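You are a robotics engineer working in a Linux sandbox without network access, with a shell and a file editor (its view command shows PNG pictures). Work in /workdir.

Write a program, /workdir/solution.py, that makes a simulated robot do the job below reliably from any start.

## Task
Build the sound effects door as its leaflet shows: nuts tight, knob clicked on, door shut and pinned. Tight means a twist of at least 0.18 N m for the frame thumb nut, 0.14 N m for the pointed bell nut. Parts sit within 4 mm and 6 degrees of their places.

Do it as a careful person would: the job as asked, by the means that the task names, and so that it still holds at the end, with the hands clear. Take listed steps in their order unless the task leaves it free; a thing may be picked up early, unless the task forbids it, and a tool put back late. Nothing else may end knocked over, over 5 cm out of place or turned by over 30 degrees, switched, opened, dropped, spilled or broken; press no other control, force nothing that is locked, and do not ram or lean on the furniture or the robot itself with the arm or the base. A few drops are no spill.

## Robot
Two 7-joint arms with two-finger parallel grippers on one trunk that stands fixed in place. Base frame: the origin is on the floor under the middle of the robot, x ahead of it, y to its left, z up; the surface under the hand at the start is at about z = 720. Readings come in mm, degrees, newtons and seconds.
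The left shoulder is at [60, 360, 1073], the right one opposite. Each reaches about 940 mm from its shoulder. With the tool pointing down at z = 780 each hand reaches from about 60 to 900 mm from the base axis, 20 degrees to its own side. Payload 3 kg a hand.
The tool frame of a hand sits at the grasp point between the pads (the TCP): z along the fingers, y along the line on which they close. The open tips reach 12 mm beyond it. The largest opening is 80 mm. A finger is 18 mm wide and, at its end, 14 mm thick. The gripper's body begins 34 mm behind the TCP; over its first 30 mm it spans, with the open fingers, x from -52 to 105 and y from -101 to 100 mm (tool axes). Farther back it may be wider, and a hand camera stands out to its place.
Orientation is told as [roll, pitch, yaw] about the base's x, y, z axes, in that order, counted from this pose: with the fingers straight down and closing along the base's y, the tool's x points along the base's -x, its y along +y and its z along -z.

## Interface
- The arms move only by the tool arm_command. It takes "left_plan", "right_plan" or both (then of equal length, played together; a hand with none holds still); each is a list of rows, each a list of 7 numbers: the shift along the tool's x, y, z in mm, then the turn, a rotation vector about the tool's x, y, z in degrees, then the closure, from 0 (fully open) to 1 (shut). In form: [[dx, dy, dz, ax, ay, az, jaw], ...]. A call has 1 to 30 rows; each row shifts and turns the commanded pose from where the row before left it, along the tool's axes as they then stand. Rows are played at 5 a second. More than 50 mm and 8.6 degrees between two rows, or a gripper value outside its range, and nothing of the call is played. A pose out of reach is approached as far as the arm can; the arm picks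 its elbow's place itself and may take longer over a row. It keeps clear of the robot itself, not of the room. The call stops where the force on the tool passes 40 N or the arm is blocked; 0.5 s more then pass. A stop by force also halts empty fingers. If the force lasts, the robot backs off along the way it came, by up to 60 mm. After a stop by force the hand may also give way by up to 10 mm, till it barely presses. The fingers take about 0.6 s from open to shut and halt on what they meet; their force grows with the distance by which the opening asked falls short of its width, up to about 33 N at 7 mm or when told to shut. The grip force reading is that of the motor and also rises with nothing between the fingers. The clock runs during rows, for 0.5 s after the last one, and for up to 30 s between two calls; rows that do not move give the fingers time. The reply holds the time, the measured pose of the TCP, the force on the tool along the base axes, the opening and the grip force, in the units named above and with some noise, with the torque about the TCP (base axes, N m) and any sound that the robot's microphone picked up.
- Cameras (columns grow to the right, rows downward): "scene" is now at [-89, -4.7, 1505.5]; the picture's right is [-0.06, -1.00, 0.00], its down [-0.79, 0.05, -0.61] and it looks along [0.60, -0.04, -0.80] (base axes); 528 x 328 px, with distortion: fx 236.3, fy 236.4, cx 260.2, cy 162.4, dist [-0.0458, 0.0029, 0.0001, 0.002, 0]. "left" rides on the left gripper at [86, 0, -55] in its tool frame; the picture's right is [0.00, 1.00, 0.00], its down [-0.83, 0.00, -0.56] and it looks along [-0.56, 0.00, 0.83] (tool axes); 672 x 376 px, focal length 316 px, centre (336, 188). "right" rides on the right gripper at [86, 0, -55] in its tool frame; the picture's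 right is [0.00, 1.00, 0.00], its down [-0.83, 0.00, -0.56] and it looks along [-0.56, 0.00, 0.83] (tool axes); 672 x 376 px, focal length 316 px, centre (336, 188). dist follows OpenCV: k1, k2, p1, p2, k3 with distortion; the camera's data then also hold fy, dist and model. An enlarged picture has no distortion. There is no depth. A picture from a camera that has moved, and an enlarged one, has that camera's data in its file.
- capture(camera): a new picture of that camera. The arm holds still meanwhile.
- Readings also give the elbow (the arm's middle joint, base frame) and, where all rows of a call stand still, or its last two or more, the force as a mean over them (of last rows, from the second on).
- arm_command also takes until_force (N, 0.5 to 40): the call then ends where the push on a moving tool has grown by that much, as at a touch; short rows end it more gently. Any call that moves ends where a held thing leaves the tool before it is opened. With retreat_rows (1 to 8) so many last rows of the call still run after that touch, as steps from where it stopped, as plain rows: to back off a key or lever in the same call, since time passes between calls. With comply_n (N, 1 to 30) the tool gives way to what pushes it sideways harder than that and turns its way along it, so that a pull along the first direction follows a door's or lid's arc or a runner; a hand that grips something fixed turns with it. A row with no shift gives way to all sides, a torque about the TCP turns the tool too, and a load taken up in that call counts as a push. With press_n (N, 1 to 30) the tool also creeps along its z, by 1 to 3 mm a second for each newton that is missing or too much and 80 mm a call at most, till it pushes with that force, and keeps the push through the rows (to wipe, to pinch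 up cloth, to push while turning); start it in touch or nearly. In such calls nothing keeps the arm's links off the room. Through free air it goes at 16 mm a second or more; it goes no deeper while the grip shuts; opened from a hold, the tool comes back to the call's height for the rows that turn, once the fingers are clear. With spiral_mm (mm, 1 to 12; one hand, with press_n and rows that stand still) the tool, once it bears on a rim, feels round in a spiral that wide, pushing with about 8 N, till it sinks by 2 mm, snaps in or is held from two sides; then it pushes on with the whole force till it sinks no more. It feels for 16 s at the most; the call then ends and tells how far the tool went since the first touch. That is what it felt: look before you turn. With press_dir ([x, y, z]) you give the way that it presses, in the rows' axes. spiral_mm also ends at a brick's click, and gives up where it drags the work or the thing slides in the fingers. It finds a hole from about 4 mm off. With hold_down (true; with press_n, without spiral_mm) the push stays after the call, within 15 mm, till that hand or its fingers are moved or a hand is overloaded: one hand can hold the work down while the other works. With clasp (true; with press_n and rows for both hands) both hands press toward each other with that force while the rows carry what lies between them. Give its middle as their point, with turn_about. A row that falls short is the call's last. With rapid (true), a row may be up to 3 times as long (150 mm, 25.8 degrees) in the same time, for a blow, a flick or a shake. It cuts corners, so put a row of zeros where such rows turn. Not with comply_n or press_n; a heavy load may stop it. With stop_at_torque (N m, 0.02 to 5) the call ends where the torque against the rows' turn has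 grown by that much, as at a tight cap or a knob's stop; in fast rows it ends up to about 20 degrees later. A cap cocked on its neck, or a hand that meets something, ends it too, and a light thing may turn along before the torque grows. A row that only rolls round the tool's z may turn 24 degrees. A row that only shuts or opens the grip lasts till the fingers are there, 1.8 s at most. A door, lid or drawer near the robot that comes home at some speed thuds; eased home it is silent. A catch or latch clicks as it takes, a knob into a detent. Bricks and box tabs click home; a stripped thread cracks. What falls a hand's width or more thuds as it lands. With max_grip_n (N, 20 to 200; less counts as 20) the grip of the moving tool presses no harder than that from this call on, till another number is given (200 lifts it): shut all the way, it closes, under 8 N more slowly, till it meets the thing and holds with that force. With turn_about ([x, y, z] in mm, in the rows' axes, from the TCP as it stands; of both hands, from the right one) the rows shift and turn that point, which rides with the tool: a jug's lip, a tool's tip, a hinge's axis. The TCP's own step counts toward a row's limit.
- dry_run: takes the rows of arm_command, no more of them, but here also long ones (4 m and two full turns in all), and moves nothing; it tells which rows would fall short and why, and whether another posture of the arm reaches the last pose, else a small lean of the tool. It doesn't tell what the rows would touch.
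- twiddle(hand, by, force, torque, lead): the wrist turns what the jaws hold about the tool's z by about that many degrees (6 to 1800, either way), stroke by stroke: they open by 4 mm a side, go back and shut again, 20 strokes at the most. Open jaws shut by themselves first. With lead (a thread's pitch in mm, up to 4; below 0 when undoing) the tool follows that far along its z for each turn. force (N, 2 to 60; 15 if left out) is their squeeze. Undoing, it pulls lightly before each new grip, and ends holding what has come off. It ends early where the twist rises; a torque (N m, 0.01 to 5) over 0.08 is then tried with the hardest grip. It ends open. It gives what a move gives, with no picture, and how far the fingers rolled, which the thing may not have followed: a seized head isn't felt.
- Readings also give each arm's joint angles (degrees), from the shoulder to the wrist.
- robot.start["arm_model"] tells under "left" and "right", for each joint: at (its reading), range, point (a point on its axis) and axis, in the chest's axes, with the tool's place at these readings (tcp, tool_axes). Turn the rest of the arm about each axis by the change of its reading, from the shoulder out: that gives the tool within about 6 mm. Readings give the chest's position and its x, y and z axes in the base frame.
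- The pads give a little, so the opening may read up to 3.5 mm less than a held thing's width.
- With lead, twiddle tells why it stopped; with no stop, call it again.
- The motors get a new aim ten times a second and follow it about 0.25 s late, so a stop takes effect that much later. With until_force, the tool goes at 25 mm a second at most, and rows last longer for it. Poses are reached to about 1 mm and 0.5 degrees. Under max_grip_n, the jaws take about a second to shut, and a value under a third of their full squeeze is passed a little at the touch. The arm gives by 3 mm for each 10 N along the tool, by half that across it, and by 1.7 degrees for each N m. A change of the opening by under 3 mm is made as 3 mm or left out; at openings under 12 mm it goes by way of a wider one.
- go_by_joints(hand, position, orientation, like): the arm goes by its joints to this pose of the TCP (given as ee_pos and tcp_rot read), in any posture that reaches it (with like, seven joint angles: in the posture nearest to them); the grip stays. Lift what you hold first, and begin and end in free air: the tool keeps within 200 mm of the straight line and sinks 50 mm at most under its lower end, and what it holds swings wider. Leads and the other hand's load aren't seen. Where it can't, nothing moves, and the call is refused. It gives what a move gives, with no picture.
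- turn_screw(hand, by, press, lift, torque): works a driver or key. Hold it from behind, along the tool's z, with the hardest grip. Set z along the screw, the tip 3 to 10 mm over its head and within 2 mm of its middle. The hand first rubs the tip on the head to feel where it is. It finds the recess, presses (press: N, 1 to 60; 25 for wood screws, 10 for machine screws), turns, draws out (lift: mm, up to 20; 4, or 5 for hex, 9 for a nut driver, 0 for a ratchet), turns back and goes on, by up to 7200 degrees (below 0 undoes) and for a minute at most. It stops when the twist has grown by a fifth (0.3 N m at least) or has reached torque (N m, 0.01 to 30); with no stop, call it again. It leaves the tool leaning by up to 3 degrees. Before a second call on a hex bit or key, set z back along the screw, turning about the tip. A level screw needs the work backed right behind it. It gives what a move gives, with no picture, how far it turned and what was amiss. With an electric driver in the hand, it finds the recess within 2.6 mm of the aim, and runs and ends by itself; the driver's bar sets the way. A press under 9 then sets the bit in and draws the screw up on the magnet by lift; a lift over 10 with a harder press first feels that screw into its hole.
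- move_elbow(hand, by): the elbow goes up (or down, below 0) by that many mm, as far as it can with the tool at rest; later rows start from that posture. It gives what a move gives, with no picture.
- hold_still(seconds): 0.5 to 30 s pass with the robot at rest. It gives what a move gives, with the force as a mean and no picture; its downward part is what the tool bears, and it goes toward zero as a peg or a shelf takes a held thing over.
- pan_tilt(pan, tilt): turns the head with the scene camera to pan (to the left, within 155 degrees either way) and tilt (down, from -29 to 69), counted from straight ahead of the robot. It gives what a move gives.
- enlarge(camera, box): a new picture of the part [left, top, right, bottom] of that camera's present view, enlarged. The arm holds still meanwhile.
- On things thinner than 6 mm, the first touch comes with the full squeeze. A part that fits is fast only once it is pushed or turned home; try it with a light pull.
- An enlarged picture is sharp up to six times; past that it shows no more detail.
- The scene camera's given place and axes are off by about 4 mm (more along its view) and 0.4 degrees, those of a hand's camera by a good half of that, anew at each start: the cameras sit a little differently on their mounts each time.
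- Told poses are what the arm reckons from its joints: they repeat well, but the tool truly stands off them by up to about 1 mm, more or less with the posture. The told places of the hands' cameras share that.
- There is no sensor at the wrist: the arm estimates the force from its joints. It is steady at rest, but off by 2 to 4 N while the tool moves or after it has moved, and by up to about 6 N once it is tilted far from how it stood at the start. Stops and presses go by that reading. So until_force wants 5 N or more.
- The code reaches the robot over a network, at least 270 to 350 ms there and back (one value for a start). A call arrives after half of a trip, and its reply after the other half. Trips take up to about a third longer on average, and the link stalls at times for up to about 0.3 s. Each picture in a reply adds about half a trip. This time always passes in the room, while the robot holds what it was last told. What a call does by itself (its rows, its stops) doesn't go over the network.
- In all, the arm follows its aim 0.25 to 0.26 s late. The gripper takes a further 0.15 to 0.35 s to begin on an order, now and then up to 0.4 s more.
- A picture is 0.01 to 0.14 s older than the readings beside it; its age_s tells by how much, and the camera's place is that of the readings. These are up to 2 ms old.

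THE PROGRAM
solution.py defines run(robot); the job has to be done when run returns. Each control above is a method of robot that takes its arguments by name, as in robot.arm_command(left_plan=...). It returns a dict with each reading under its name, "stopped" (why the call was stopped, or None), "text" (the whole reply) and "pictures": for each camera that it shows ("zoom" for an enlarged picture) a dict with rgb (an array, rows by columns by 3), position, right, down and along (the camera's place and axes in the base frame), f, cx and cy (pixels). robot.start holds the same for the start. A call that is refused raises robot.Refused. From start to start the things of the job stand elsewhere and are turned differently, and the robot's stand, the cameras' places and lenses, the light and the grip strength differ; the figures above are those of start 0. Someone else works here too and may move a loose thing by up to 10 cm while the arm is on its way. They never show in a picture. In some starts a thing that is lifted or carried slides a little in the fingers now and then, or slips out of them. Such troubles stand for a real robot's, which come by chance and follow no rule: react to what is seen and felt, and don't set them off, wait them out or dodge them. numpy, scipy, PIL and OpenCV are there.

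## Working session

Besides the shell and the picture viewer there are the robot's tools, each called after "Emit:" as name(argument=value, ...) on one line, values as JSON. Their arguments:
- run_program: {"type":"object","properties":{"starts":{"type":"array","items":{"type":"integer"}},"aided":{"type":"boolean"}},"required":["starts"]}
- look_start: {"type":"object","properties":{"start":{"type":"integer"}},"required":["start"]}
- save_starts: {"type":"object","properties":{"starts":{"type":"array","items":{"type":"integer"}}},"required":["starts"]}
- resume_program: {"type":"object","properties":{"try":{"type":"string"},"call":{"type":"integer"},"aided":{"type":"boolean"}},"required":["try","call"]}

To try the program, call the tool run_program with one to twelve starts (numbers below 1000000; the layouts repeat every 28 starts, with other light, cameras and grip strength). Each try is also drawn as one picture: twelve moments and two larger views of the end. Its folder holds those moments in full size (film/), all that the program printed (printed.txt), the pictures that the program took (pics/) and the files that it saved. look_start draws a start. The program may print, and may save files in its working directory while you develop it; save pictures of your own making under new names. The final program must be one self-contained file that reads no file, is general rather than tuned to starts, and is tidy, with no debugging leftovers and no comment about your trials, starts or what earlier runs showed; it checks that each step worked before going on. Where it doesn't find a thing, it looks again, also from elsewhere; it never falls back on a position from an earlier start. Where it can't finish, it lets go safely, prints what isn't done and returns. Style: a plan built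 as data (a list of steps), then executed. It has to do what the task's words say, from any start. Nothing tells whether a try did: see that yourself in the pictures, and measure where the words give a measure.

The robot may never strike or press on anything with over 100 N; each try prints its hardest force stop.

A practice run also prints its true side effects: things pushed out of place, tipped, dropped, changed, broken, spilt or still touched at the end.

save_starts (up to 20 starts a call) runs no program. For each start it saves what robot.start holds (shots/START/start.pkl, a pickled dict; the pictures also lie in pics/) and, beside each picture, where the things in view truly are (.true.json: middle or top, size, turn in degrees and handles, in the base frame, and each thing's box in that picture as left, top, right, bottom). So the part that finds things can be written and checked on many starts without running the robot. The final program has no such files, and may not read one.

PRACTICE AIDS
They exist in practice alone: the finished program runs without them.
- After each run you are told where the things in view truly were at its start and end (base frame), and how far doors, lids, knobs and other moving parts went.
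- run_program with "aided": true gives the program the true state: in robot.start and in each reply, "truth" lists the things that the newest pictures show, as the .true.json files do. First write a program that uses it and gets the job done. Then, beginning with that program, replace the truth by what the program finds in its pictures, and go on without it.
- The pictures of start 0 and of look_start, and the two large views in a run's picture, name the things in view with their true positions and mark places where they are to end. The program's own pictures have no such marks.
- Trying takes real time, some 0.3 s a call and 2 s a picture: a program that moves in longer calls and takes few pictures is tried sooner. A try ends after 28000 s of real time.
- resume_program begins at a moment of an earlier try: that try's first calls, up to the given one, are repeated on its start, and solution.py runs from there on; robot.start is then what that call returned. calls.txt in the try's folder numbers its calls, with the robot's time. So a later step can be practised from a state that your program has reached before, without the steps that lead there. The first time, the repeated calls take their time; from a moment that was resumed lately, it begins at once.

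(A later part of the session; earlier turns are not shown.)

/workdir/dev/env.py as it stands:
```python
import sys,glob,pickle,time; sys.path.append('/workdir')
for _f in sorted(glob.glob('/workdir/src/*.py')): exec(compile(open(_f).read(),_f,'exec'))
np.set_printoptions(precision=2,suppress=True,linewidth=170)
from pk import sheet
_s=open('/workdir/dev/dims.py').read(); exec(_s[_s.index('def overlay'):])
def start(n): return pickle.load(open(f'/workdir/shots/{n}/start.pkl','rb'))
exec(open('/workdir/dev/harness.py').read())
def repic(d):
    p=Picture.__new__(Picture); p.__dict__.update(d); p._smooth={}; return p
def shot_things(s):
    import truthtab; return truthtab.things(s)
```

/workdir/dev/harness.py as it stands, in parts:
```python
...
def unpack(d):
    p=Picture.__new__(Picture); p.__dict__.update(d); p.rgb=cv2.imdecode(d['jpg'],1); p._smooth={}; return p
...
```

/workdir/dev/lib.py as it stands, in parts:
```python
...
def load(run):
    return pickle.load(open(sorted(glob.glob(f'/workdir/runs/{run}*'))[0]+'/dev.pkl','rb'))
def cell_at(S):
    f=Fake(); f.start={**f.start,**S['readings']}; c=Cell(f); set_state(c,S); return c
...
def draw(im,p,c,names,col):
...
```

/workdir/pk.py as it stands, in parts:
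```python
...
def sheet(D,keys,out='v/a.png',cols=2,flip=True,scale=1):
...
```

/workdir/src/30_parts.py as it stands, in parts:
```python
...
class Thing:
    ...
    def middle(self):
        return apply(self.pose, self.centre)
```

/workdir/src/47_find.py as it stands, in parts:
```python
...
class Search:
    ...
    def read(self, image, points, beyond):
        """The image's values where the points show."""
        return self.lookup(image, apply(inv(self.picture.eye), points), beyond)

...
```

```bash
cd /workdir; cat dev/vx.py dev/rx.py; cat src/45_fit.py src/47_find.py
```

```text
exec(open('/workdir/dev/lib.py').read())
if __name__=='__main__':
    D=load(sys.argv[1]); I={}
    for i in map(int,sys.argv[2:]):
        x=D['exams'][i]; c=cell_at(x['state']); t=c[x['thing']]; t.pose=x['cases'][0][1] if x['cases'] else None
        for k,d in enumerate(x['pictures']):
            p=unpack(d); im=p.rgb.copy(); draw(im,p,c,[t.name],(0,255,0)); I[f'x{i}.{k} {p.camera}']=dict(rgb=im)
    sheet(I,list(I),'v/a.png',2,True,1)
# replay exams: python3 dev/rx.py RUN [ids]
exec(open('/workdir/dev/lib.py').read())
def replay(D,i):
    x=D['exams'][i]; c=cell_at(x['state']); t=c[x['thing']]; P=pics_of(x); g=globals(); Q=list(P); cases=[]
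    if not P: return c,t,[]
    g['hand_view']=lambda *a:Q.pop(0) if Q else None
    c.enlarge=lambda *a:[Q.pop(0)] if Q else []
    g['weigh']=lambda *a:(cases.append(WEIGH(*a)),cases[-1])[1]
    examine(c,t,x['pose']); return c,t,best_first(cases)
WEIGH=weigh
if __name__=='__main__':
    D=load(sys.argv[1])
    for i in list(map(int,sys.argv[2:])) or range(len(D['exams'])):
        c,t,cs=replay(D,i); x=D['exams'][i]
        desc=lambda q:f"{q[0]:.2f} {'free' if q[2] is None else 'rest'} {fmt(apply(q[1],t.centre))} up {q[1][2,:3].round(2)}"
        rival=[q for q in cs if abs(q[1][2,2]-cs[0][1][2,2])>.3 or t.kind not in ROUND+('lintel',) and (gap(q[1],cs[0][1])[1]>15 or gap(q[1],cs[0][1])[0]>6)]
        tr=[f"{q['centre']} {q.get('tilt')}" for q in x['truth'] or [] if TRUE.get(q['name']) in(t.name,t.name[-3:])]
        print(sys.argv[1],i,t.name,'was %.2f'%x['cases'][0][0] if x['cases'] else '',*map(desc,cs[:1]),'| rival',*map(desc,rival[:1]),*tr,flush=True)


# ---------------------------------------------------------------- fitting shapes to pictures


class Unknown:
    """A pose to be refined: a guess, its spread (mm, degrees, own axes) and where else the refining may begin."""

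    def __init__(self, guess, spread, begin=None):
        self.guess, self.pose = guess, guess if begin is None else begin
        self.stiffness = np.diag(1 / np.square(np.maximum(spread, 1e-3)))


def chain_pose(chain):
    """The product of a list of poses and unknown poses."""
    pose = np.eye(4)
    for link in chain:
        pose = pose @ getattr(link, "pose", link)
    return pose


def chain_slopes(chain, points, directions):
    """How far each unknown's twist moves the points along the directions."""
    pose = np.eye(4)
    for link in chain:
        pose = pose @ getattr(link, "pose", link)
        if isinstance(link, Unknown):
            arm, along = apply(inv(pose), points), directions @ pose[:3, :3]
            yield link, np.c_[along, np.radians(np.cross(arm, along))]


class Match:
    """The visible edges of one shape in one picture, and the colour steps found near them."""

    def __init__(self, picture, eye_chain, shape, chain, solids, reach_mm):
        self.picture, self.eye_chain, self.chain = picture, eye_chain, chain
        eye, pose = chain_pose(eye_chain), chain_pose(chain)
        points, tangents, weights = shape.contour(apply(inv(pose), eye[:3, 3]))
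        local = apply(inv(eye) @ pose, points)
        keep = np.flatnonzero((local[:, 2] > 20) & picture.shows(picture.pixels(local), 5))
        self.mm = np.median(local[keep, 2]) / picture.f if len(keep) else 1.0
        stride = max(1, int(3 * self.mm / Shape.PITCH), len(keep) // 700)
        keep = keep[::stride]
        keep = keep[~hidden(apply(pose, points[keep]), eye[:3, 3], solids)]
        self.points, self.weights, self.runs = points[keep], weights[keep], np.abs(tangents[keep]).argmax(axis=1)
        if len(keep):
            self.origins = picture.pixels(local[keep])
            ahead = picture.pixels(apply(inv(eye) @ pose, self.points + 0.1 * tangents[keep]))
            self.normals = unit(ahead - self.origins)[:, ::-1] * (1, -1)
            self.reach = float(np.clip(reach_mm / self.mm, 2.5, 48))
            self.offsets, strengths = picture.edges_near(self.origins, self.normals, self.reach)
            self.trust = strengths ** 2 / (strengths ** 2 + 25) * (strengths > 2.5)
            self.trust *= np.sqrt(strengths / np.maximum(strengths[:, :1], 1e-6))

    def misses(self):
        """How far (pixels) each found step lies from where its edge is now expected."""
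        local = apply(inv(chain_pose(self.eye_chain)) @ chain_pose(self.chain), self.points)
        moved = dot(self.picture.pixels(local) - self.origins, self.normals)
        return self.offsets - moved[:, None], local

    def equations(self, narrowing):
        misses, local = self.misses()
        width = max(self.reach * narrowing, 0.8, 0.12 / self.mm)
        fits = self.trust / (1 + (misses / width) ** 2) ** 2
        pick = np.argmax(fits, axis=1)[:, None]
        miss, weight = np.take_along_axis(misses, pick, 1)[:, 0], np.take_along_axis(fits, pick, 1)[:, 0]
        eye, pose = chain_pose(self.eye_chain), chain_pose(self.chain)
        per_mm = np.c_[self.normals, -dot(self.normals, local[:, :2]) / local[:, 2]] * self.picture.f / local[:, 2:]
        points, directions = apply(pose, self.points), per_mm @ eye[:3, :3].T
        slopes = [*chain_slopes(self.chain, points, directions),
                  *chain_slopes(self.eye_chain, points, -directions)]
        noise = 0.4 + 0.15 / self.mm
        return slopes, miss, weight * self.weights * min(1.0, 150 / len(miss)) / noise ** 2

    def biases(self):
        """The errors (pixels) that all samples share: small shifts of the outline, and its swelling."""
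        outward = self.origins - self.origins.mean(axis=0)
        swell = dot(outward, self.normals) / max(np.sqrt(dot(outward, outward).mean()), 1.0)
        return np.c_[0.08 * self.normals, 0.25 * swell] / self.mm

    def agreement(self):
        """For the edges along each of the shape's axes, the weight of those found where expected, and of all."""
        close = np.abs(self.misses()[0]) < max(1.0, 0.35 / self.mm)
        found = np.any(close & (self.trust > 0.3), axis=1)
        return np.array([np.bincount(self.runs, weights, 3) for weights in (self.weights * found, self.weights)])


def share_found(matches):
    """The share of a shape's edges that were found; many edges that run one way don't outweigh the others."""
    found, expected = sum((match.agreement() for match in matches), np.zeros((2, 3)))
    fair = 1 / np.maximum(expected, 25)
    return found @ fair / max(expected @ fair, 0.4)


def fit(views, items, blockers=(), reaches=(5, 2.5, 1.2, 0.8)):
    """Refines all unknown poses so that the shapes' edges lie on the pictures' edges.

    views holds (picture, chain of its camera, solids that hide things in it alone, own items),
    items holds (shape, chain). Returns for each item the share of its edges that were found.
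    """
    chains = [v[1] for v in views] + [c for v in views for _, c in v[3]] + [c for _, c in items]
    unknowns = list({id(u): u for chain in chains for u in chain if isinstance(u, Unknown)}.values())
    column = {id(u): slice(6 * i, 6 * i + 6) for i, u in enumerate(unknowns)}
    for reach in reaches:
        solids = list(blockers) + [s for shape, chain in items for s in shape.placed(chain_pose(chain))]
        matches = [(i, Match(picture, eye_chain, shape, chain, solids + extra, reach))
                   for picture, eye_chain, extra, own in views
                   for i, (shape, chain) in enumerate(list(items) + list(own))]
        matches = [(i, match) for i, match in matches if len(match.points)]
        for narrowing in (0.8, 0.5, 0.35, 0.25, 0.2, 0.2):
            normal, pull = np.zeros((6 * len(unknowns),) * 2), np.zeros(6 * len(unknowns))
            for u in unknowns:
                normal[column[id(u)], column[id(u)]] = u.stiffness
                pull[column[id(u)]] = -u.stiffness @ twist(inv(u.guess) @ u.pose)
            for _, match in matches:
                slopes, miss, weight = match.equations(narrowing)
                rows = np.zeros((len(miss), len(pull)))
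                for u, slope in slopes:
                    rows[:, column[id(u)]] += slope
                biases = match.biases()
                shared = biases.T * weight
                weighted = rows.T * weight - (shared @ rows).T @ np.linalg.solve(np.eye(3) + shared @ biases, shared)
                normal += weighted @ rows
                pull += weighted @ miss
            step = np.linalg.solve(normal, pull)
            for u in unknowns:
                u.pose = u.pose @ from_twist(step[column[id(u)]])
    return [share_found([match for j, match in matches if j == i]) for i in range(len(items))]


# ---------------------------------------------------------------- finding things by colour and outline

NOT_FOUND = (0.0, None, None)
ANY = (-999, 999)
TEAK, BEECH = (ANY, (0, 59), (0.2, 9)), (ANY, (55, 86), (0.22, 9))
PAINTS = {  # ranges of lightness, hue and saturation, all counted from the table's own colour
    "table": ((-0.7, 0.3), ANY, (-1, 0.045)),
    "plain": ((-0.8, 9), ANY, (-1, 0.22)),
    "leaflet": ((0.1, 9), ANY, (0.03, 0.2)),
    "plinth": TEAK, "door rest": TEAK, "pin block": TEAK,
    "hinge post": BEECH, "latch post": BEECH, "lintel": BEECH,
    "door": ((-9, -0.2), (68, 175), (0.18, 9)),
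    "bell nut": (ANY, (68, 90), (0.5, 9)),
    "pin": (ANY, (-15, 25), (0.4, 9)),
    "thumb nut": ((-9, -0.4), ANY, (-1, 0.2)),
    "knob": ((-0.15, 9), (0, 110), (0.045, 0.32)),
    "dome": ((-0.8, 9), (0, 110), (0.03, 0.2)),
}


def ground(middle, radius, spacing):
    """Points of the table's plane within a circle."""
    ticks = np.arange(-radius, radius + 1, spacing)
    x, y = (axis.ravel() for axis in np.meshgrid(ticks, ticks))
    return np.c_[x + middle[0], y + middle[1], 0 * x + TABLE_Z][np.hypot(x, y) <= radius]


class Search:
    """Looks for things that rest on the table in one picture, whose middle shows mostly the table."""

    def __init__(self, picture):
        self.picture, self.maps = picture, {}
        self.middle = picture.eye[:3, 3] + picture.eye[:3, 2] * (TABLE_Z - picture.eye[2, 3]) / picture.eye[2, 2]
        bare = ground(self.middle, 220, 6)
        bare = bare[~hidden(bare, picture.eye[:3, 3], picture.blockers)]
        red, green, blue = (np.log(cv2.GaussianBlur(np.float32(plane), (0, 0), 1.2) + 6)
                            for plane in cv2.split(picture.rgb))
        tints = (red + green + blue) / 3, np.subtract(red, green, out=red), np.subtract(green, blue, out=green)
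        samples = np.array([self.read(tint, bare, np.nan) for tint in tints]).T
        samples = np.vstack([samples[np.isfinite(samples[:, 0])], [[4.8, 0.03, 0.05]] * 20])
        for _ in range(2):
            off_colour = np.hypot(*(samples - np.median(samples, axis=0)).T[1:])
            samples = samples[np.argsort(off_colour)[:len(samples) * 2 // 3]]
        for tint, of_table in zip(tints, np.median(samples, axis=0)):
            tint -= of_table
        light, red, yellow = tints
        self.measures = [np.float16(m) for m in (light, np.degrees(np.arctan2(yellow, red)), np.hypot(red, yellow))]

    def read(self, image, points, beyond):
        """The image's values where the points show."""
        return self.lookup(image, apply(inv(self.picture.eye), points), beyond)

    def lookup(self, image, local, beyond):
        column, row = np.moveaxis(np.rint(self.picture.pixels(local)).astype(np.int32), -1, 0)
        height, width = image.shape
        shown = (local[..., 2] > 20) & (column >= 0) & (column < width) & (row >= 0) & (row < height)
        return np.where(shown, image.take(row * width + column, mode="clip"), np.float32(beyond))

    def painted(self, kind):
        """For each pixel, from 0 to 1, how well it matches the paint of this kind of thing."""
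        paint = PAINTS[kind]
        if paint not in self.maps:
            margin = 0.5
            for measure, (low, high), softness in zip(map(np.float32, self.measures), paint, (0.2, 6, 0.03)):
                margin = np.minimum(margin, np.minimum(measure - low, high - measure) / softness)
            self.maps[paint] = np.float16(np.maximum(margin + 0.5, 0))
            if kind == "knob":  # its neck is of brass
                self.maps[paint] = np.maximum(self.maps[paint], 0.7 * self.painted("bell nut"))
        return self.maps[paint]

    def edge_distances(self):
        """For each of eight directions, how far every pixel is from an edge that runs about that way."""
        across = down = np.int16(0)
        for plane in cv2.split(self.picture.smooth(1.0)):
            slopes = [np.int16(cv2.Sobel(plane, cv2.CV_32F, *order)) for order in ((1, 0), (0, 1))]
            stronger = np.hypot(*slopes) > np.hypot(across, down)
            across, down = np.where(stronger, slopes[0], across), np.where(stronger, slopes[1], down)
        edges = cv2.Canny(across, down, 16, 34, L2gradient=True) > 0
        bins = np.arctan2(down, across) * 8 / np.pi
        gaps = (np.uint8(~(edges & (np.abs((bins - k + 4) % 8 - 4) < 0.9))) for k in range(8))
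        return [np.float16(np.minimum(cv2.distanceTransform(image, cv2.DIST_L2, 3), 999)) for image in gaps]

    def colour_scores(self, stencil, kind, places, yaw):
        """How well a thing at each place would cover its paint, with the bare table round it."""
        to_eye, paint, table, scores = inv(self.picture.eye), self.painted(kind), self.painted("table"), []
        for local in np.array_split(np.float32(apply(to_eye, places))[:, None], len(places) // 1000 + 1):
            inside, around = (local + np.float32(points @ (to_eye @ turn(Z, yaw))[:3, :3].T) for points in stencil)
            bare = self.lookup(table, around, 0) - self.lookup(paint, around, 0)
            scores.append(self.lookup(paint, inside, 0.4).mean(axis=1) + 0.3 * bare.mean(axis=1))
        return np.concatenate(scores)

    def paint_scores(self, thing, poses, solids):
        """How well a thing would cover its paint in each of many like poses."""
        eye = self.picture.eye
        seen = ~hidden(apply(poses[0], thing.body), eye[:3, 3], solids + self.picture.blockers)
        paint = self.lookup(self.painted(thing.kind), apply_each(inv(eye) @ poses, thing.body[seen]), np.nan)
        return np.nansum(paint, axis=1) / np.maximum(np.isfinite(paint).sum(axis=1), len(seen) / 3)

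    def outline_scores(self, thing, poses, tolerance, solids):
        """How near to the picture's edges a thing's edges would lie in each of many poses like the first."""
        eye, pose = self.picture.eye, poses[0]
        points, tangents, _ = thing.shape.contour(apply(inv(pose), eye[:3, 3]))
        few = np.arange(0, len(points), len(points) // 160 + 1)
        few = few[~hidden(apply(pose, points[few]), eye[:3, 3], thing.shape.placed(pose) + solids)]
        run = np.subtract(*(self.picture.project(apply(pose, ends[few])) for ends in (points + tangents, points)))
        bins = np.rint(np.arctan2(run[:, 0], -run[:, 1]) * 8 / np.pi) % 8
        local, reach = apply_each(inv(eye) @ poses, points[few]), tolerance * self.picture.f
        misses = [self.lookup(self.edge_distances[k], local[:, bins == k], np.nan) * local[:, bins == k, 2] / reach
                  for k in range(8)]
        return np.nan_to_num(np.maximum(1 - np.hstack(misses), 0), nan=0.4).sum(axis=1) / max(len(few), 30)

    def guesses(self, thing, rest, area, solids):
        """The likeliest spots of a thing, first by its paint and then by its outline, and how coarse they are."""
        stencil, eye = (apply(rest, thing.body), thing.surround(rest)), self.picture.eye[:3, 3]
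        size = np.linalg.norm(stencil[1], axis=1).max()
        spacing = float(np.clip(size / 9, 3, 14))
        yaws, places = thing.yaws(rest, 4 if size > 200 else 6 if size > 60 else 10), area(spacing)
        centres = places + stencil[0][:, 2].mean() * Z
        to_paint = cv2.distanceTransform(np.uint8(self.painted(thing.kind) < 0.7), cv2.DIST_L2, 3)
        near = self.read(to_paint, centres, 0) * np.linalg.norm(centres - eye, axis=1) / self.picture.f < size / 2
        near &= self.picture.shows(self.picture.project(centres))
        places = places[near][~hidden(centres[near], eye, solids + self.picture.blockers)]
        scores, spots = np.array([self.colour_scores(stencil, thing.kind, places, yaw) for yaw in yaws]), []
        least, moves = max(0.45, scores.max(initial=0) - 0.35), ground((0, 0), 3.5 * spacing, spacing / 2) - TABLE_Z * Z
        moves = moves[np.argsort(np.linalg.norm(moves, axis=1))]
        for _ in range(14):
            if scores.max(initial=0) <= least:
                break
            place = places[scores.max(axis=0).argmax()]
            close = np.linalg.norm(places - place, axis=1) < 3.2 * spacing
            by_yaw, cases = scores[:, close].max(axis=1), []
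            for yaw in yaws[by_yaw > by_yaw.max() - 0.25]:
                around = frame(np.tile(turn(Z, yaw)[:3, :3], (len(moves), 1, 1)), place + moves)
                both = (self.colour_scores(stencil, thing.kind, place + moves, yaw) / 2
                        + self.outline_scores(thing, around @ rest, spacing * 0.8, solids))
                cases.append((both.max(), around[both.argmax()]))
            spots += best_first(cases)[:3]
            scores[:, close] = 0
        return [spot for _, spot in best_first(spots)[:7]], spacing

    def judge(self, thing, rest, spot, spacing, solids, lean):
        """From 0 to 1 how well the picture bears a guess out, and the pose that it refines to."""
        chain = [Unknown(spot, (spacing, spacing, 1.5 + lean, 0.1 + lean, 0.1 + lean, 8)), rest]
        view = (self.picture, [self.picture.eye], self.picture.blockers, [])
        reaches = np.maximum(np.multiply((0.6, 0.3, 0.15, 0), spacing), 1.2)
        share, = fit([view], [(thing.shape, chain)], solids, reaches)
        pose = chain_pose(chain)
        return share * min(1.0, 0.25 + self.paint_scores(thing, pose[None], solids)[0]), pose

    def find(self, thing, rests, middle, radius, others, table, lean):
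        """The score, pose and rest for each place within a circle at which the thing seems to be, the best first.

        It may be off its rest by about lean (mm and degrees). What lies right against the leaflet
        counts for less: it may be one of the leaflet's drawings.
        """
        solids, found = [solid for other in others for solid in other.solids()], [NOT_FOUND]
        in_the_way = [other for other in others if other.firm or not lean]
        points = np.vstack([other.points() for other in in_the_way] + [[0, 0, 1e4]])
        printed = cKDTree(np.vstack([other.points()[:, :2] for other in others if other.kind == "leaflet"] + [[0, 0]]))

        def area(floor, spacing):
            places = ground(middle, radius, spacing)
            places = places[table.margin(places) > -30]
            if floor > TABLE_Z + 20:
                places = places[near_to(points[np.abs(points[:, 2] - floor) < 30], places, thing.size / 2)]
            return places[~near_to(points[points[:, 2] > floor + 5], places, 8)]

        for rest in rests:
            floor = TABLE_Z + apply(rest, thing.skin)[:, 2].min()
            spots, spacing = self.guesses(thing, rest, functools.partial(area, floor), solids)
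            for spot in spots:
                score, pose = self.judge(thing, rest, spot, spacing, solids, lean)
                if not overlaps(thing, pose, in_the_way, 3 + lean):
                    by_leaflet = printed.query(apply(pose, thing.skin[::3])[:, :2])[0].min() < 12
                    found.append((score * (0.75 if by_leaflet else 1), pose, rest))
        return best_first(found)


def best_first(cases):
    return sorted(cases, key=lambda case: -case[0])


def near_to(points, places, distance):
    """Which places lie within a distance of any of the points, seen from above."""
    return cKDTree(points[:, :2]).query(places[:, :2], distance_upper_bound=distance)[0] < distance


def overlaps(thing, pose, others, depth):
    """Whether a thing at a pose would stick so deep in one of the others."""
    points = apply(pose, thing.skin[::3])
    return any(distance_to(apply(inv(at), points), *solid).min() < -depth
               for other in others for at, *solid in other.solids())


def climb(thing, pose, searches, solids):
    """Moves a guess, free in all ways, to where several pictures bear it out best."""
    scatter = np.diag(np.square([6 + thing.size / 16] * 3 + [12] * 3))
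    for tolerance in np.geomspace(4 + thing.size / 20, 1.5, 10):
        steps = np.vstack([np.zeros(6), CHANCE.multivariate_normal(np.zeros(6), scatter, 500)])
        middle = pose @ shift(thing.centre)
        poses = middle @ from_twist(steps) @ shift(-thing.centre)
        scores = sum(search.outline_scores(thing, poses, tolerance, solids) + search.paint_scores(thing, poses, solids)
                     for search in searches)
        best = steps[np.argsort(-scores)[:20]]
        pose, scatter = middle @ from_twist(best.mean(axis=0)) @ shift(-thing.centre), np.cov(best.T) + scatter / 6
    return pose


class Table:
    """How far the table reaches, and what stands on it that is no part of the job."""

    CELL, CORNER, CELLS = 4.0, np.array([100.0, -1100.0]), (350, 550)

    def __init__(self, search):
        self.clutter = np.zeros((0, 3))
        x, y = np.indices(self.CELLS) * self.CELL + self.CORNER[:, None, None]
        self.grid = np.dstack([x, y, 0 * x + TABLE_Z])
        grey = cv2.morphologyEx(np.uint8(search.read(search.painted("table"), self.grid, 0) > 0.5),
                                cv2.MORPH_OPEN, np.ones((4, 4)))
        _, labels, stats, _ = cv2.connectedComponentsWithStats(grey, connectivity=4)
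        largest = np.uint8(labels == 1 + np.argmax(stats[1:, cv2.CC_STAT_AREA], keepdims=True))
        top = cv2.fillConvexPoly(0 * grey, cv2.convexHull(cv2.findNonZero(largest)), 1)
        within, beyond = (cv2.distanceTransform(side, cv2.DIST_L2, 3) for side in (top, 1 - top))
        self.margins = self.CELL * (within - beyond)

    def margin(self, points):
        """How far inside the table's edge the points lie."""
        cells = np.clip(np.rint((points[..., :2] - self.CORNER) / self.CELL), 0, np.subtract(self.CELLS, 1)).astype(int)
        return self.margins[cells[..., 0], cells[..., 1]]

    def note_clutter(self, search, solids):
        """Whatever is coloured or dark beside the known solids counts as a heap, the wider the higher."""
        picture = search.picture
        taken = (search.read(search.painted("plain"), self.grid, 1) < 0.5) & (self.margins > 25)
        taken[taken] = ~hidden(self.grid[taken], picture.eye[:3, 3], solids + picture.blockers, 12)
        taken = cv2.morphologyEx(np.uint8(taken), cv2.MORPH_CLOSE, np.ones((4, 4)))
        heights = 8 + 1.5 * self.CELL * cv2.distanceTransform(taken, cv2.DIST_L2, 3)
        self.clutter = (self.grid + np.minimum(heights, 60)[..., None] * Z)[taken > 0][::2]

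    def clear_round(self, points):
        self.clutter = self.clutter[~near_to(points, self.clutter, 20)]
```

```bash
cd /workdir; cat > dev/vn.py <<'E'
exec(open('/workdir/dev/lib.py').read())
I={}
for run,i in (('034_start80',0),('034_start78',0)):
    D=load(run); x=D['exams'][i]; c=cell_at(x['state']); t=c[x['thing']]
    up=next(q for q in x['cases'] if q[1][2,2]>.7); dn=next(q for q in x['cases'] if q[1][2,2]<-.7)
    for k,d in enumerate(x['pictures']):
        if k%2==0: continue
        p=unpack(d); im=p.rgb.copy(); I[f'{run} {k} raw']=dict(rgb=p.rgb.copy())
        t.pose=up[1]; draw(im,p,c,[t.name],(255,0,0)); t.pose=dn[1]; draw(im,p,c,[t.name],(0,255,0)); I[f'{run} {k}']=dict(rgb=im)
        print(run,k,np.degrees(np.arcsin(-p.eye[2,2])).round(), np.linalg.norm(p.eye[:3,3]-t.middle()).round())
sheet(I,list(I),'v/a.png',2,True,1)
E
python3 dev/vn.py
```

```text
034_start80 1 65.0 200.0
034_start80 3 50.0 201.0
034_start78 1 65.0 204.0
034_start78 3 50.0 203.0
```

View /workdir/v/a.png

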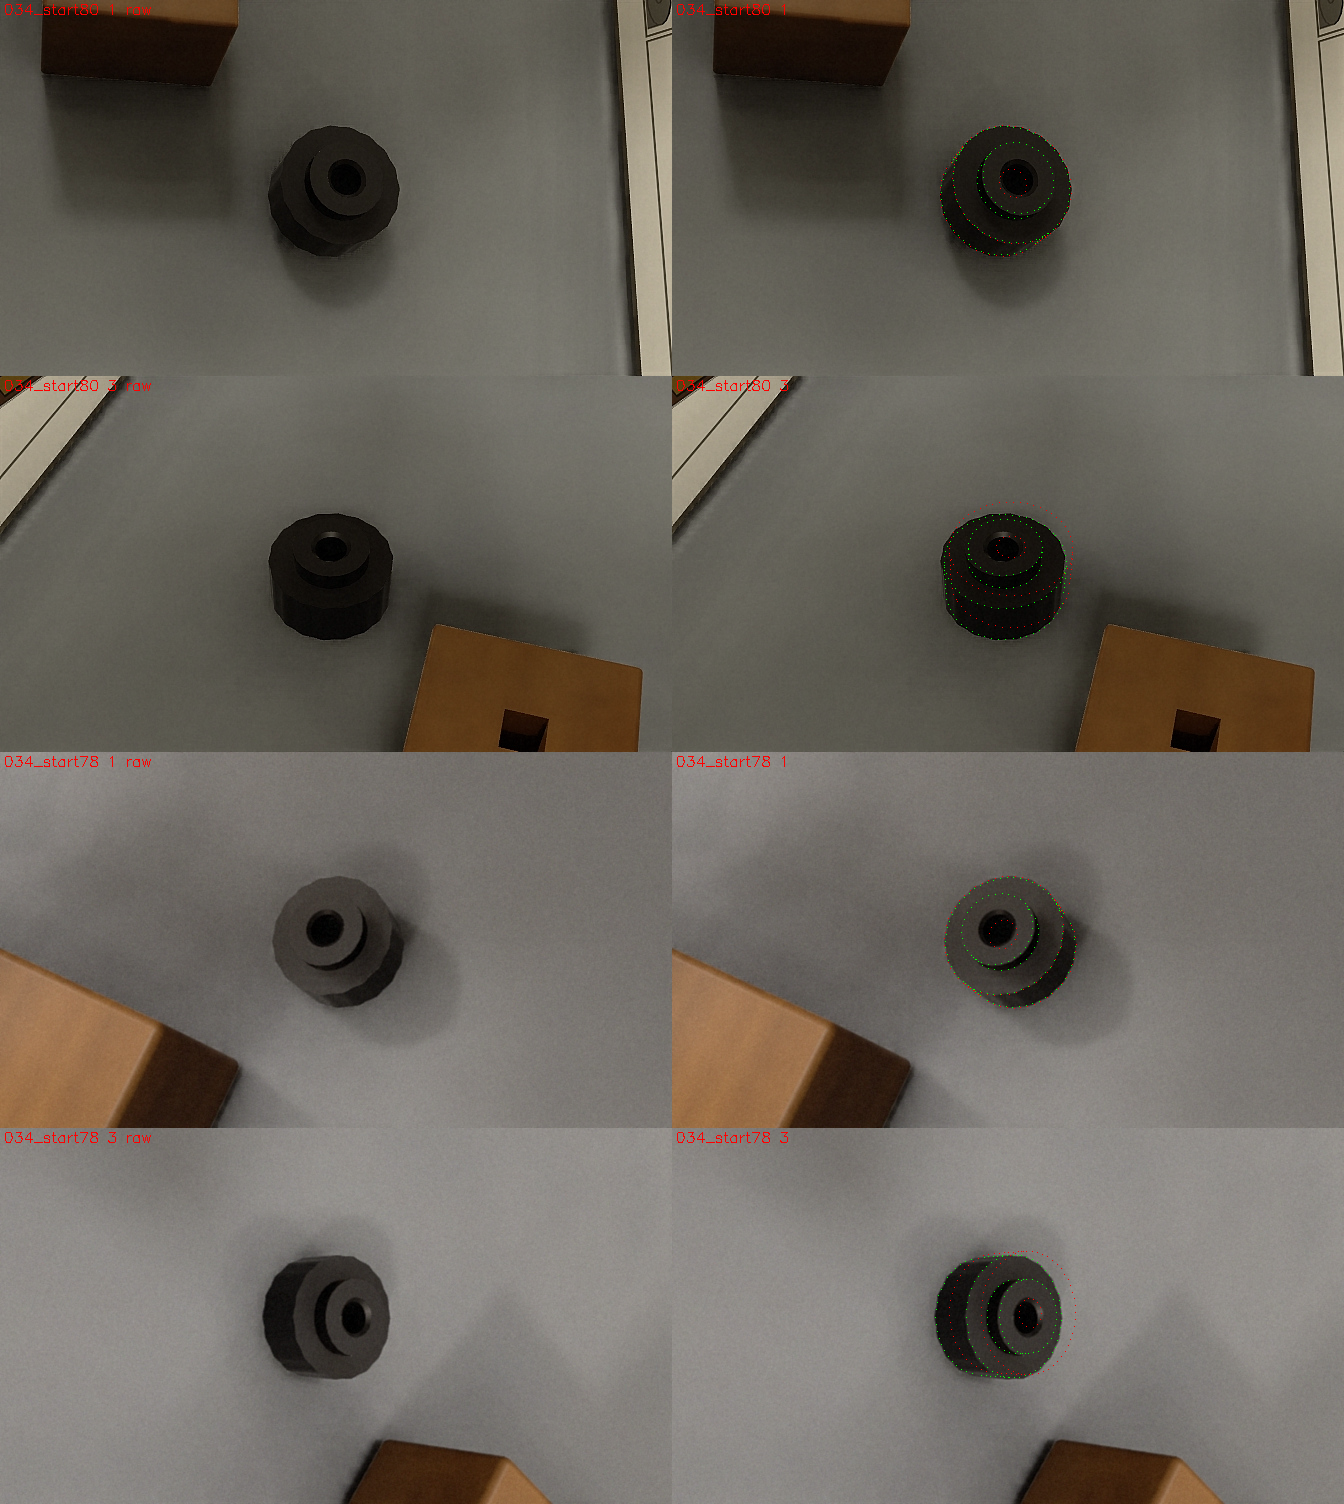

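```bash
cd /workdir; grep -h "EXAMINE" runs/0[23]*/log.txt | grep -c . ; grep "EXAMINE" runs/0[23]*/log.txt | grep "nut\|knob\|dome" | sed 's/runs.//; s/.log.txt: *//; s/EXAMINE//; s/| true.*tilt \([0-9]*\) \[.*tilt \([0-9]*\).*/T \1 \2/; s/| true.*tilt \([0-9]*\).*/T \1/; s/\[[0-9. -]*\] up//g' | cut -c1-140; echo; for f in runs/03[0-4]*/log.txt; do awk '/^== fit/{p=$3} /height/{if(p=="first"||p=="second")printf "%s ",$2}' $f; done; echo; for f in runs/03[0-4]*/log.txt; do awk '/^== fit/{p=$3} /height/{if(p=="bell")printf "%s ",$2}' $f; done
```

```text
123
027_start10[92] x0  knob False | rival T 180
027_start10[94] x1  knob False | rival T 180
027_start10[108] x2  knob False 0.23 rest  [0.93 0.   0.38] | rival 0.22 free  [0.58 0.35 0.73] T 180
027_start10[110] x3  knob False | rival T 180
027_start10[110] x4  knob False | rival T 180
027_start10[110] x5  knob False | rival T 180
027_start10[128] x6  knob False 0.21 free  [-0.49  0.42 -0.76] | rival 0.19 free  [0.23 0.36 0.91] T 180
027_start10[136] x7  knob False 0.39 rest  [ 1. -0.  0.] | rival 0.34 free  [-0.67 -0.49  0.56] T 180
027_start10[154] x8  knob False 0.23 free  [0.71 0.31 0.64] | rival 0.14 rest  [ 1. -0. -0.] T 180
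027_start10[156] x9  knob False | rival T 180
027_start10[164] x10  knob False 0.20 free  [0.97 0.13 0.21] | rival T 180
027_start10[170] x11  knob True 0.59 rest  [ 0.  0. -1.] | rival 0.52 rest  [ 0. -0.  1.] T 180
027_start10[291] x13  second nut True 0.94 rest  [ 0. -0.  1.] | rival 0.60 rest  [-0. -0. -1.] T 0 0
027_start10[334] x14  second nut False 0.26 free  [0.11 0.34 0.93] | rival 0.25 rest  [ 1. -0.  0.] T 0 0
027_start10[336] x15  second nut False | rival T 0 0
027_start10[344] x16  second nut True 0.98 rest  [-0.  0.  1.] | rival 0.54 rest  [-0.  0. -1.] T 0 0
027_start10[590] x19  knob True 0.98 rest  [-0.  0.  1.] | rival 0.48 rest  [ 0.93 -0.    0.38] T 0
027_start10[842] x20  dome False | rival T 0
027_start10[850] x21  dome False 0.29 rest  [ 0. -0. -1.] | rival 0.22 rest  [ 0. -0.  1.] T 0
027_start10[863] x22  dome True 0.87 rest  [0. 0. 1.] | rival 0.55 rest  [ 0. -0. -1.] T 0
027_start11[107] x0  second nut True 0.96 rest  [ 0. -0.  1.] | rival 0.57 rest  [-0.  0. -1.] T 0 0
027_start11[148] x1  second nut True 0.97 rest  [0. 0. 1.] | rival 0.48 rest  [-0.  0. -1.] T 0 0
027_start3[620] x2  dome False | rival T 180
027_start3[627] x3  dome False 0.47 free  [-0.45 -0.34 -0.83] | rival T 180
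027_start3[636] x4  dome True 0.98 rest  [-0. -0. -1.] | rival 0.50 rest  [-0.  0.  1.] T 180
028_start9[621] x2  dome 0.95 rest  [-0.  0. -1.] | rival 0.50 rest  [-0.  0.  1.] T 180
029_start19[133] x0  dome 0.96 rest  [-0.  0.  1.] | rival 0.70 rest  [ 0.  0. -1.] T 0
029_start20[416] x0  dome 0.97 rest  [-0. -0. -1.] | rival 0.57 rest  [ 0. -0.  1.] T 180
029_start20[501] x1  bell nut 0.92 rest  [ 0. -0.  1.] | rival 0.66 rest  [ 1. -0.  0.] T 0
029_start22[185] x0  dome 0.67 rest  [-0. -0.  1.] | rival 0.50 rest  [-0.  0. -1.] T 0
029_start22[194] x1  dome 0.25 rest  [ 0. -0. -1.] | rival T 0
029_start22[200] x2  dome | rival T 0
029_start22[205] x3  dome | rival T 0
029_start22[205] x4  dome | rival T 0
029_start22[205] x5  dome | rival T 0
029_start22[259] x6  bell nut 0.86 rest  [1. 0. 0.] | rival 0.61 rest  [0. 0. 1.] T 88
029_start25[430] x0  first nut 0.90 rest  [-0.  0.  1.] | rival 0.59 rest  [-0.  0. -1.] T 0 0
031_start1[146] x0  dome 0.93 rest  [0. 0. 1.] | rival 0.54 rest  [-0.  0. -1.] T 0
031_start1[747] x3  bell nut 0.88 rest  [1. 0. 0.] | rival 0.64 rest  [ 0.84  0.   -0.55] T 88
031_start22[511] x1  dome 0.93 rest  [-0.  0. -1.] | rival 0.53 rest  [-0.  0.  1.] T 180
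031_start27[440] x0  dome 0.78 rest  [0. 0. 1.] | rival 0.49 rest  [-0.  0. -1.] T 0
033_start84[379] x0  first nut 0.92 rest  [-0. -0. -1.] | rival 0.83 rest  [ 0. -0.  1.] T 180 0
033_start86[432] x0  dome 0.89 rest  [-0.  0.  1.] | rival 0.63 rest  [ 0.  0. -1.] T 0
033_start86[472] x1  dome 0.95 rest  [ 0. -0.  1.] | rival 0.59 rest  [-0.  0. -1.] T 0
033_start87[115] x0  second nut 0.90 rest  [-0.  0.  1.] | rival 0.51 rest  [ 0.  0. -1.] T 0 0
033_start88[125] x0  dome 0.91 rest  [ 0. -0.  1.] | rival 0.58 rest  [-0.  0. -1.] T 0
033_start89[161] x0  bell nut 0.93 rest  [1. 0. 0.] | rival 0.67 rest  [ 0. -0.  1.] T 90
033_start91[461] x0  dome 0.84 rest  [0. 0. 1.] | rival 0.61 rest  [-0. -0. -1.] T 0
034_start57[329] x1  dome 0.49 rest  [-0.  0. -1.] | rival 0.45 rest  [-0. -0.  1.] T 0
034_start57[342] x2  dome 0.47 free  [-0.22 -0.82 -0.53] | rival 0.34 rest  [-0. -0. -1.] T 0
034_start57[356] x3  dome 0.27 rest  [-0.  0. -1.] | rival 0.27 free  [-0.44 -0.89  0.07] T 0
034_start57[365] x4  dome 0.36 free  [ 0.05 -0.97  0.23] | rival 0.28 free  [-0.34 -0.67 -0.66] T 0
034_start57[365] x5  dome | rival T 0
034_start57[365] x6  dome | rival T 0
034_start57[378] x7  dome | rival T 0
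034_start57[384] x8  dome 0.23 rest  [ 0.  0. -1.] | rival 0.18 rest  [-0.  0.  1.] T 0
034_start57[408] x9  dome 0.13 free  [ 0.25  0.52 -0.81] | rival T 0
034_start57[412] x10  dome | rival T 0
034_start57[423] x11  dome 0.38 free  [-0.02 -0.77 -0.64] | rival 0.24 rest  [0. 0. 1.] T 0
034_start57[425] x12  dome | rival T 0
034_start57[434] x13  dome 0.35 free  [-0.01 -0.59 -0.8 ] | rival T 0
034_start57[440] x14  dome 0.38 free  [ 0.27  0.53 -0.81] | rival 0.30 rest  [ 0. -0.  1.] T 0
034_start57[452] x15  dome 0.26 rest  [ 0.  0. -1.] | rival 0.18 rest  [ 0. -0.  1.] T 0
034_start57[458] x16  dome 0.30 free  [ 0.31  0.78 -0.54] | rival 0.28 free  [-0.14  0.21 -0.97] T 0
034_start57[465] x17  dome | rival T 0
034_start57[471] x18  dome 0.22 rest  [ 0. -0.  1.] | rival 0.21 rest  [ 0.  0. -1.] T 0
034_start57[477] x19  dome | rival T 0
034_start57[479] x20  dome | rival T 0
034_start57[483] x21  dome | rival T 0
034_start57[483] x22  dome | rival T 0
034_start57[489] x23  dome | rival T 0
034_start68[486] x1  second nut 0.48 rest  [ 1. -0. -0.] | rival 0.44 rest  [-0.  0. -1.] T 17 0
034_start68[492] x2  second nut 0.28 rest  [-0. -0. -1.] | rival 0.25 rest  [-0.  0.  1.] T 17 0
034_start68[503] x3  second nut 0.88 rest  [-0. -0.  1.] | rival 0.84 rest  [-0. -0. -1.] T 17 0
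034_start74[441] x0  dome 0.84 rest  [ 0. -0.  1.] | rival 0.54 rest  [ 0.  0. -1.] T 0
034_start74[517] x1  bell nut 0.93 rest  [ 1.  0. -0.] | rival 0.71 rest  [ 0.84 -0.   -0.55] T 90
034_start76[507] x0  knob 0.68 free  [ 0.95  0.29 -0.1 ] | rival 0.47 rest  [ 0. -0.  1.] T 96
034_start76[513] x1  knob 0.25 rest  [0.93 0.   0.38] | rival 0.21 rest  [1. 0. 0.] T 96
034_start76[521] x2  knob 0.26 rest  [ 0.93 -0.    0.38] | rival 0.25 rest  [-0. -0.  1.] T 96
034_start76[521] x3  knob | rival T 96
034_start76[521] x4  knob | rival T 96
034_start76[740] x5  second nut 0.87 rest  [-0. -0. -1.] | rival 0.80 rest  [0. 0. 1.] T 0 180
034_start78[458] x0  first nut 0.93 rest  [0. 0. 1.] | rival 0.90 rest  [-0. -0. -1.] T 0 131
034_start79[105] x0  dome 0.91 rest  [0. 0. 1.] | rival 0.53 rest  [-0.  0. -1.] T 0
034_start79[150] x1  dome 0.99 rest  [-0.  0. -1.] | rival 0.59 rest  [-0.  0.  1.] T 180
034_start80[207] x0  second nut 0.90 rest  [-0. -0.  1.] | rival 0.89 rest  [ 0. -0. -1.] T 0 180

6.6 6.1 5.9 5.8 6.4 5.5 8.5 5.7 1.9 5.9 6.1 6.8 5.8 5.9 7.2 5.7 6.1 6.2 6.8 6.7 6.2 6.2 5.7 6.4 6.1 6.3 6.4 6.2 6.5 7.3 6.3 6.0 6.0 6.1 6.3 6.7 6.4 5.8 6.2 5.8 5.9 6.1 6.2 6.5 6.1 6.4 6.2 6.2 6.4 6.3 6.0 5.6 6.1 6.8 6.9 6.5 6.1 6.5 5.8 6.6 1.5 6.4 5.9 6.0 1.8 
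5.8 6.0 5.9 6.6 6.1 6.2 6.0 6.1 6.2 6.6 5.4 5.7 6.5 6.6 5.6 6.1 6.2 6.4 5.9 6.0 5.9 6.0 6.0 5.2 6.3 5.8 5.5 5.9 6.3 
```

```bash
cd /workdir; cat src/20_shapes.py src/40_picture.py
```

```text
# ---------------------------------------------------------------- shapes


class Shape:
    """A rigid thing made of boxes, turned bodies and flat outlines.

    An edge sample holds its point, its tangent, the normals of the two faces that
    meet there, the radius by which it is rounded and whether it shows as a crease.
    A solid holds its pose, its half size and whether it is round about its z.
    """

    PITCH = 0.8

    def __init__(self):
        self.edges = np.zeros((0, 14))
        self.cones = []
        self.solids = []

    def _add(self, points, tangents, normal1, normal2, rounding, crease):
        columns = [points, tangents, normal1, normal2, [rounding, crease]]
        rows = [np.broadcast_to(c, (len(points), np.shape(c)[-1])) for c in columns]
        self.edges = np.vstack([self.edges, np.hstack(rows)])

    def line(self, a, b, normal1, normal2, rounding=0.0, crease=1.0):
        length = np.linalg.norm(b - a)
        if length > 2.0:
            along = np.arange(0.8, length - 0.7, self.PITCH)[:, None]
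            self._add(a + along * unit(b - a), unit(b - a), normal1, normal2, rounding, crease)
        return self

    def box(self, low, high, rounding=0.0, at=np.eye(4), edges=True):
        low, high = np.array(low, float), np.array(high, float)
        pose, half = at @ shift((low + high) / 2), (high - low) / 2
        self.solids.append((pose, half, False))
        axes, inner = pose[:3, :3].T, half - rounding
        for i, s, t in itertools.product(range(3 if edges else 0), (-1, 1), (-1, 1)):
            j, k = (i + 1) % 3, (i + 2) % 3
            middle = pose[:3, 3] + s * inner[j] * axes[j] + t * inner[k] * axes[k]
            self.line(middle - inner[i] * axes[i], middle + inner[i] * axes[i],
                      s * axes[j], t * axes[k], rounding, 0.4 if rounding else 1.0)
        return self

    def outline(self, low, high):
        """A flat rectangle that faces up or to the front."""
        low, high = np.array(low, float), np.array(high, float)
        normal = Z if low[2] == high[2] else -Y
        across = (high - low) * X
        corners = [low, low + across, high, high - across]
        for a, b in zip(corners, corners[1:] + corners[:1]):
            self.line(a, b, normal, normal)
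        return self

    def ring(self, radius, height, normal1=(0, 1), normal2=(0, 1), at=np.eye(4), crease=1.0):
        """A circle round the z of at; the normals are given as (outward, upward)."""
        angles = np.linspace(0, 2 * np.pi, int(2 * np.pi * radius / self.PITCH) + 6, endpoint=False)
        out = np.c_[np.cos(angles), np.sin(angles), 0 * angles] @ at[:3, :3].T
        axis = at[:3, 2]
        self._add(at[:3, 3] + radius * out + height * axis, np.cross(axis, out),
                  normal1[0] * out + normal1[1] * axis, normal2[0] * out + normal2[1] * axis, 0.0, crease)
        return self

    def lathe(self, profile, at=np.eye(4)):
        """A turned body; its profile of (radius, height) runs from the bottom up."""
        profile = np.array(profile, float)
        steps = np.diff(profile, axis=0)
        normals = [(0, -1), *unit(np.c_[steps[:, 1], -steps[:, 0]]), (0, 1)]
        for (radius, height), below, above in zip(profile, normals, normals[1:]):
            self.ring(radius, height, below, above, at, float(angle_between(below, above) > 55))
        for a, b, normal in zip(profile, profile[1:], normals[1:]):
            if b[1] - a[1] > 0.4:
                self.cones.append((at, a, b, normal))
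                radius = (a[0] + b[0]) / 2
                half = np.array([radius, radius, (b[1] - a[1]) / 2])
                self.solids.append((at @ shift(0, 0, (a[1] + b[1]) / 2), half, True))
        return self

    def contour(self, eye):
        """Points, tangents, outward directions and weights of the edges that face the eye."""
        point, tangent, normal1, normal2 = (self.edges[:, i:i + 3] for i in (0, 3, 6, 9))
        sight = unit(eye - point)
        facing1, facing2 = dot(normal1, sight), dot(normal2, sight)
        crease = (facing1 > 0) & (facing2 > 0)
        across = unit(np.cross(tangent, sight))
        across *= np.where(dot(across, normal1 + normal2) < 0, -1, 1)[:, None]
        point = point + self.edges[:, 12:13] * np.where(crease[:, None], unit(normal1 + normal2), across)
        weight = np.where(crease, self.edges[:, 13], 1.0) * (np.maximum(facing1, facing2) > 0.05)
        weight = weight * (np.abs(dot(tangent, sight)) < 0.97)
        found = [np.c_[point, tangent, weight][weight > 0]]
        for at, a, b, normal in self.cones:
            local = apply(inv(at), eye)
            cosine = (normal @ a - normal[1] * local[2]) / max(normal[0] * np.hypot(*local[:2]), 1e-9)
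            length = np.linalg.norm(b - a)
            if abs(cosine) < 0.97 and length > 1.5:
                along = np.arange(0.5, length - 0.4, self.PITCH)[:, None] / length
                for side in (-1, 1):
                    out = heading(azimuth(local) + side * np.degrees(np.arccos(cosine)))
                    ends = apply(at, [a[0] * out + a[1] * Z, b[0] * out + b[1] * Z])
                    run = ends[1] - ends[0]
                    found.append(np.c_[ends[0] + along * run, along * 0 + unit(run), along * 0 + 1])
        found = np.vstack(found)
        return found[:, :3], found[:, 3:6], found[:, 6]

    def placed(self, pose):
        return [(pose @ at, half, is_round) for at, half, is_round in self.solids]


def skin(solids, spacing=5.0):
    """Points all over the surfaces of some solids."""
    found = [np.zeros((0, 3))]
    for pose, half, is_round in solids:
        ticks = [np.linspace(-h, h, int(2 * h / spacing) + 2) for h in half]
        grid = np.stack(np.meshgrid(*ticks), axis=-1).reshape(-1, 3)
        grid = grid[np.any(np.abs(grid) >= half - 1e-6, axis=1)]
        if is_round:
            grid[:, :2] = unit(grid[:, :2]) * np.abs(grid[:, :2]).max(axis=1, keepdims=True)
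        found.append(apply(pose, grid))
    return np.vstack(found)


def distance_to(local, half, is_round):
    """The distance of points, given in a solid's own axes, from that solid (below 0 inside)."""
    over = np.abs(local) - half
    if is_round:
        over = np.stack([np.hypot(local[..., 0], local[..., 1]) - half[0], over[..., 2]], axis=-1)
    return np.linalg.norm(np.maximum(over, 0), axis=-1) + np.minimum(over.max(axis=-1), 0)


def hidden(points, eye, solids, grown=-0.45):
    """Which points a solid hides from the eye."""
    blocked = np.zeros(len(points), bool)
    rays = points - eye
    lengths = np.linalg.norm(rays, axis=1)
    for pose, half, is_round in solids:
        half = np.maximum(half + grown, 0.05)
        to_solid = pose[:3, 3] - eye
        near = np.flatnonzero(to_solid @ to_solid - (rays @ to_solid / lengths) ** 2 < half @ half)
        if not len(near):
            continue
        origin, ray = apply(inv(pose), eye), rays[near] @ pose[:3, :3] + 1e-9
        first, second = (-half - origin) / ray, (half - origin) / ray
        enter, leave = np.minimum(first, second), np.maximum(first, second)
        if is_round:
            a, b = dot(ray[:, :2], ray[:, :2]), ray[:, :2] @ origin[:2]
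            square = b * b - a * (origin[:2] @ origin[:2] - half[0] ** 2)
            root = np.sqrt(np.maximum(square, 0))
            enter[:, :2], leave[:, :2] = ((-b - root) / a)[:, None], ((-b + root) / a)[:, None]
        enter, leave = enter.max(axis=1), leave.min(axis=1)
        blocked[near] |= (enter < leave) & (enter > 0) & (enter < 1)
    return blocked


# ---------------------------------------------------------------- pictures

OVERVIEW_FOCUS = 1000.0


def told_pose(data):
    axes = Rotation.from_matrix(np.array([data["right"], data["down"], data["along"]]).T)
    return frame(axes.as_matrix(), data["position"])


def stitched(tiles):
    """The data of one picture that is pieced together from overlapping enlargements, each with its own exposure."""
    whole, centre = np.zeros((900, 1500, 3), np.float32), np.array([750, 570])
    for tile in tiles:
        scale = OVERVIEW_FOCUS / tile["f"]
        warp = np.c_[np.eye(2) * scale, centre - 0.5 - np.array([tile["cx"] - 0.5, tile["cy"] - 0.5]) * scale]
        piece = np.maximum(cv2.warpAffine(tile["rgb"], warp, (1500, 900), flags=cv2.INTER_CUBIC), 1)
        inside = cv2.warpAffine(np.ones(tile["rgb"].shape[:2], np.uint8), warp, (1500, 900))
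        inside = cv2.erode(inside, np.ones((7, 7))) > 0
        shared = inside & (whole[..., 1] > 0)
        gain = np.median(whole[shared] / piece[shared]) if shared.any() else 1
        whole[inside & ~shared] = piece[inside & ~shared] * gain
    return {"rgb": cv2.convertScaleAbs(whole), "f": OVERVIEW_FOCUS, "cx": centre[0], "cy": centre[1]}


class Picture:
    """A picture without distortion.

    Its camera sits at lens on a carrier (a tool, or the head) that stood at stance;
    blockers are the solids of the robot at that moment.
    """

    def __init__(self, data, camera, stance, lens, blockers):
        self.camera, self.stance, self.lens, self.blockers = camera, stance, lens, blockers
        self.rgb, self.eye = np.ascontiguousarray(data["rgb"], np.uint8), stance @ lens
        self.f, self.centre = data["f"], np.array([data["cx"], data["cy"]]) - 0.5
        self.size = np.array(self.rgb.shape[1::-1])
        self._smooth = {}

    def project(self, points):
        return self.pixels(apply(inv(self.eye), points))

    def pixels(self, local):
        return local[..., :2] / np.maximum(local[..., 2:], 1.0) * self.f + self.centre

    def shows(self, pixels, border=0):
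        return np.all((pixels >= border) & (pixels <= self.size - 1 - border), axis=-1)

    def smooth(self, sigma):
        """The picture with its shadows lifted and its grain smoothed."""
        levels = np.sqrt(np.arange(256, dtype=np.float32) + 12) * 22
        lifted = cv2.LUT(self.rgb, levels)
        return cv2.GaussianBlur(lifted, (0, 0), sigma, dst=lifted)

    def edges_near(self, pixels, normals, reach):
        """Offsets and strengths of the strongest colour steps along each normal."""
        step = max(0.5, reach / 16)
        sigma = 0.7 if step < 1 else 1.4
        if sigma not in self._smooth:
            self._smooth[sigma] = self.smooth(sigma)
        offsets = np.arange(-reach - 2 * step, reach + 2.1 * step, step)
        tangents = normals[:, ::-1] * (1, -1)
        profile = 0
        for slide in (-1.5, 0, 1.5):
            at = (pixels + slide * tangents)[:, None] + offsets[None, :, None] * normals[:, None]
            profile = profile + cv2.remap(self._smooth[sigma], at.astype(np.float32), None, cv2.INTER_CUBIC,
                                          borderMode=cv2.BORDER_REPLICATE) / 3
        slope = np.linalg.norm(profile[:, 2:] - profile[:, :-2], axis=2) / (2 * min(step, 1.0))
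        before, middle, after = slope[:, :-2], slope[:, 1:-1], slope[:, 2:]
        strength = np.where((middle >= before) & (middle > after), middle, 0)
        between = 0.5 * (after - before) / np.maximum(2 * middle - before - after, 1e-6)
        best = np.argsort(-strength, axis=1)[:, :4]
        found = offsets[2:-2] + step * np.clip(between, -0.5, 0.5)
        return np.take_along_axis(found, best, 1), np.take_along_axis(strength, best, 1)
```

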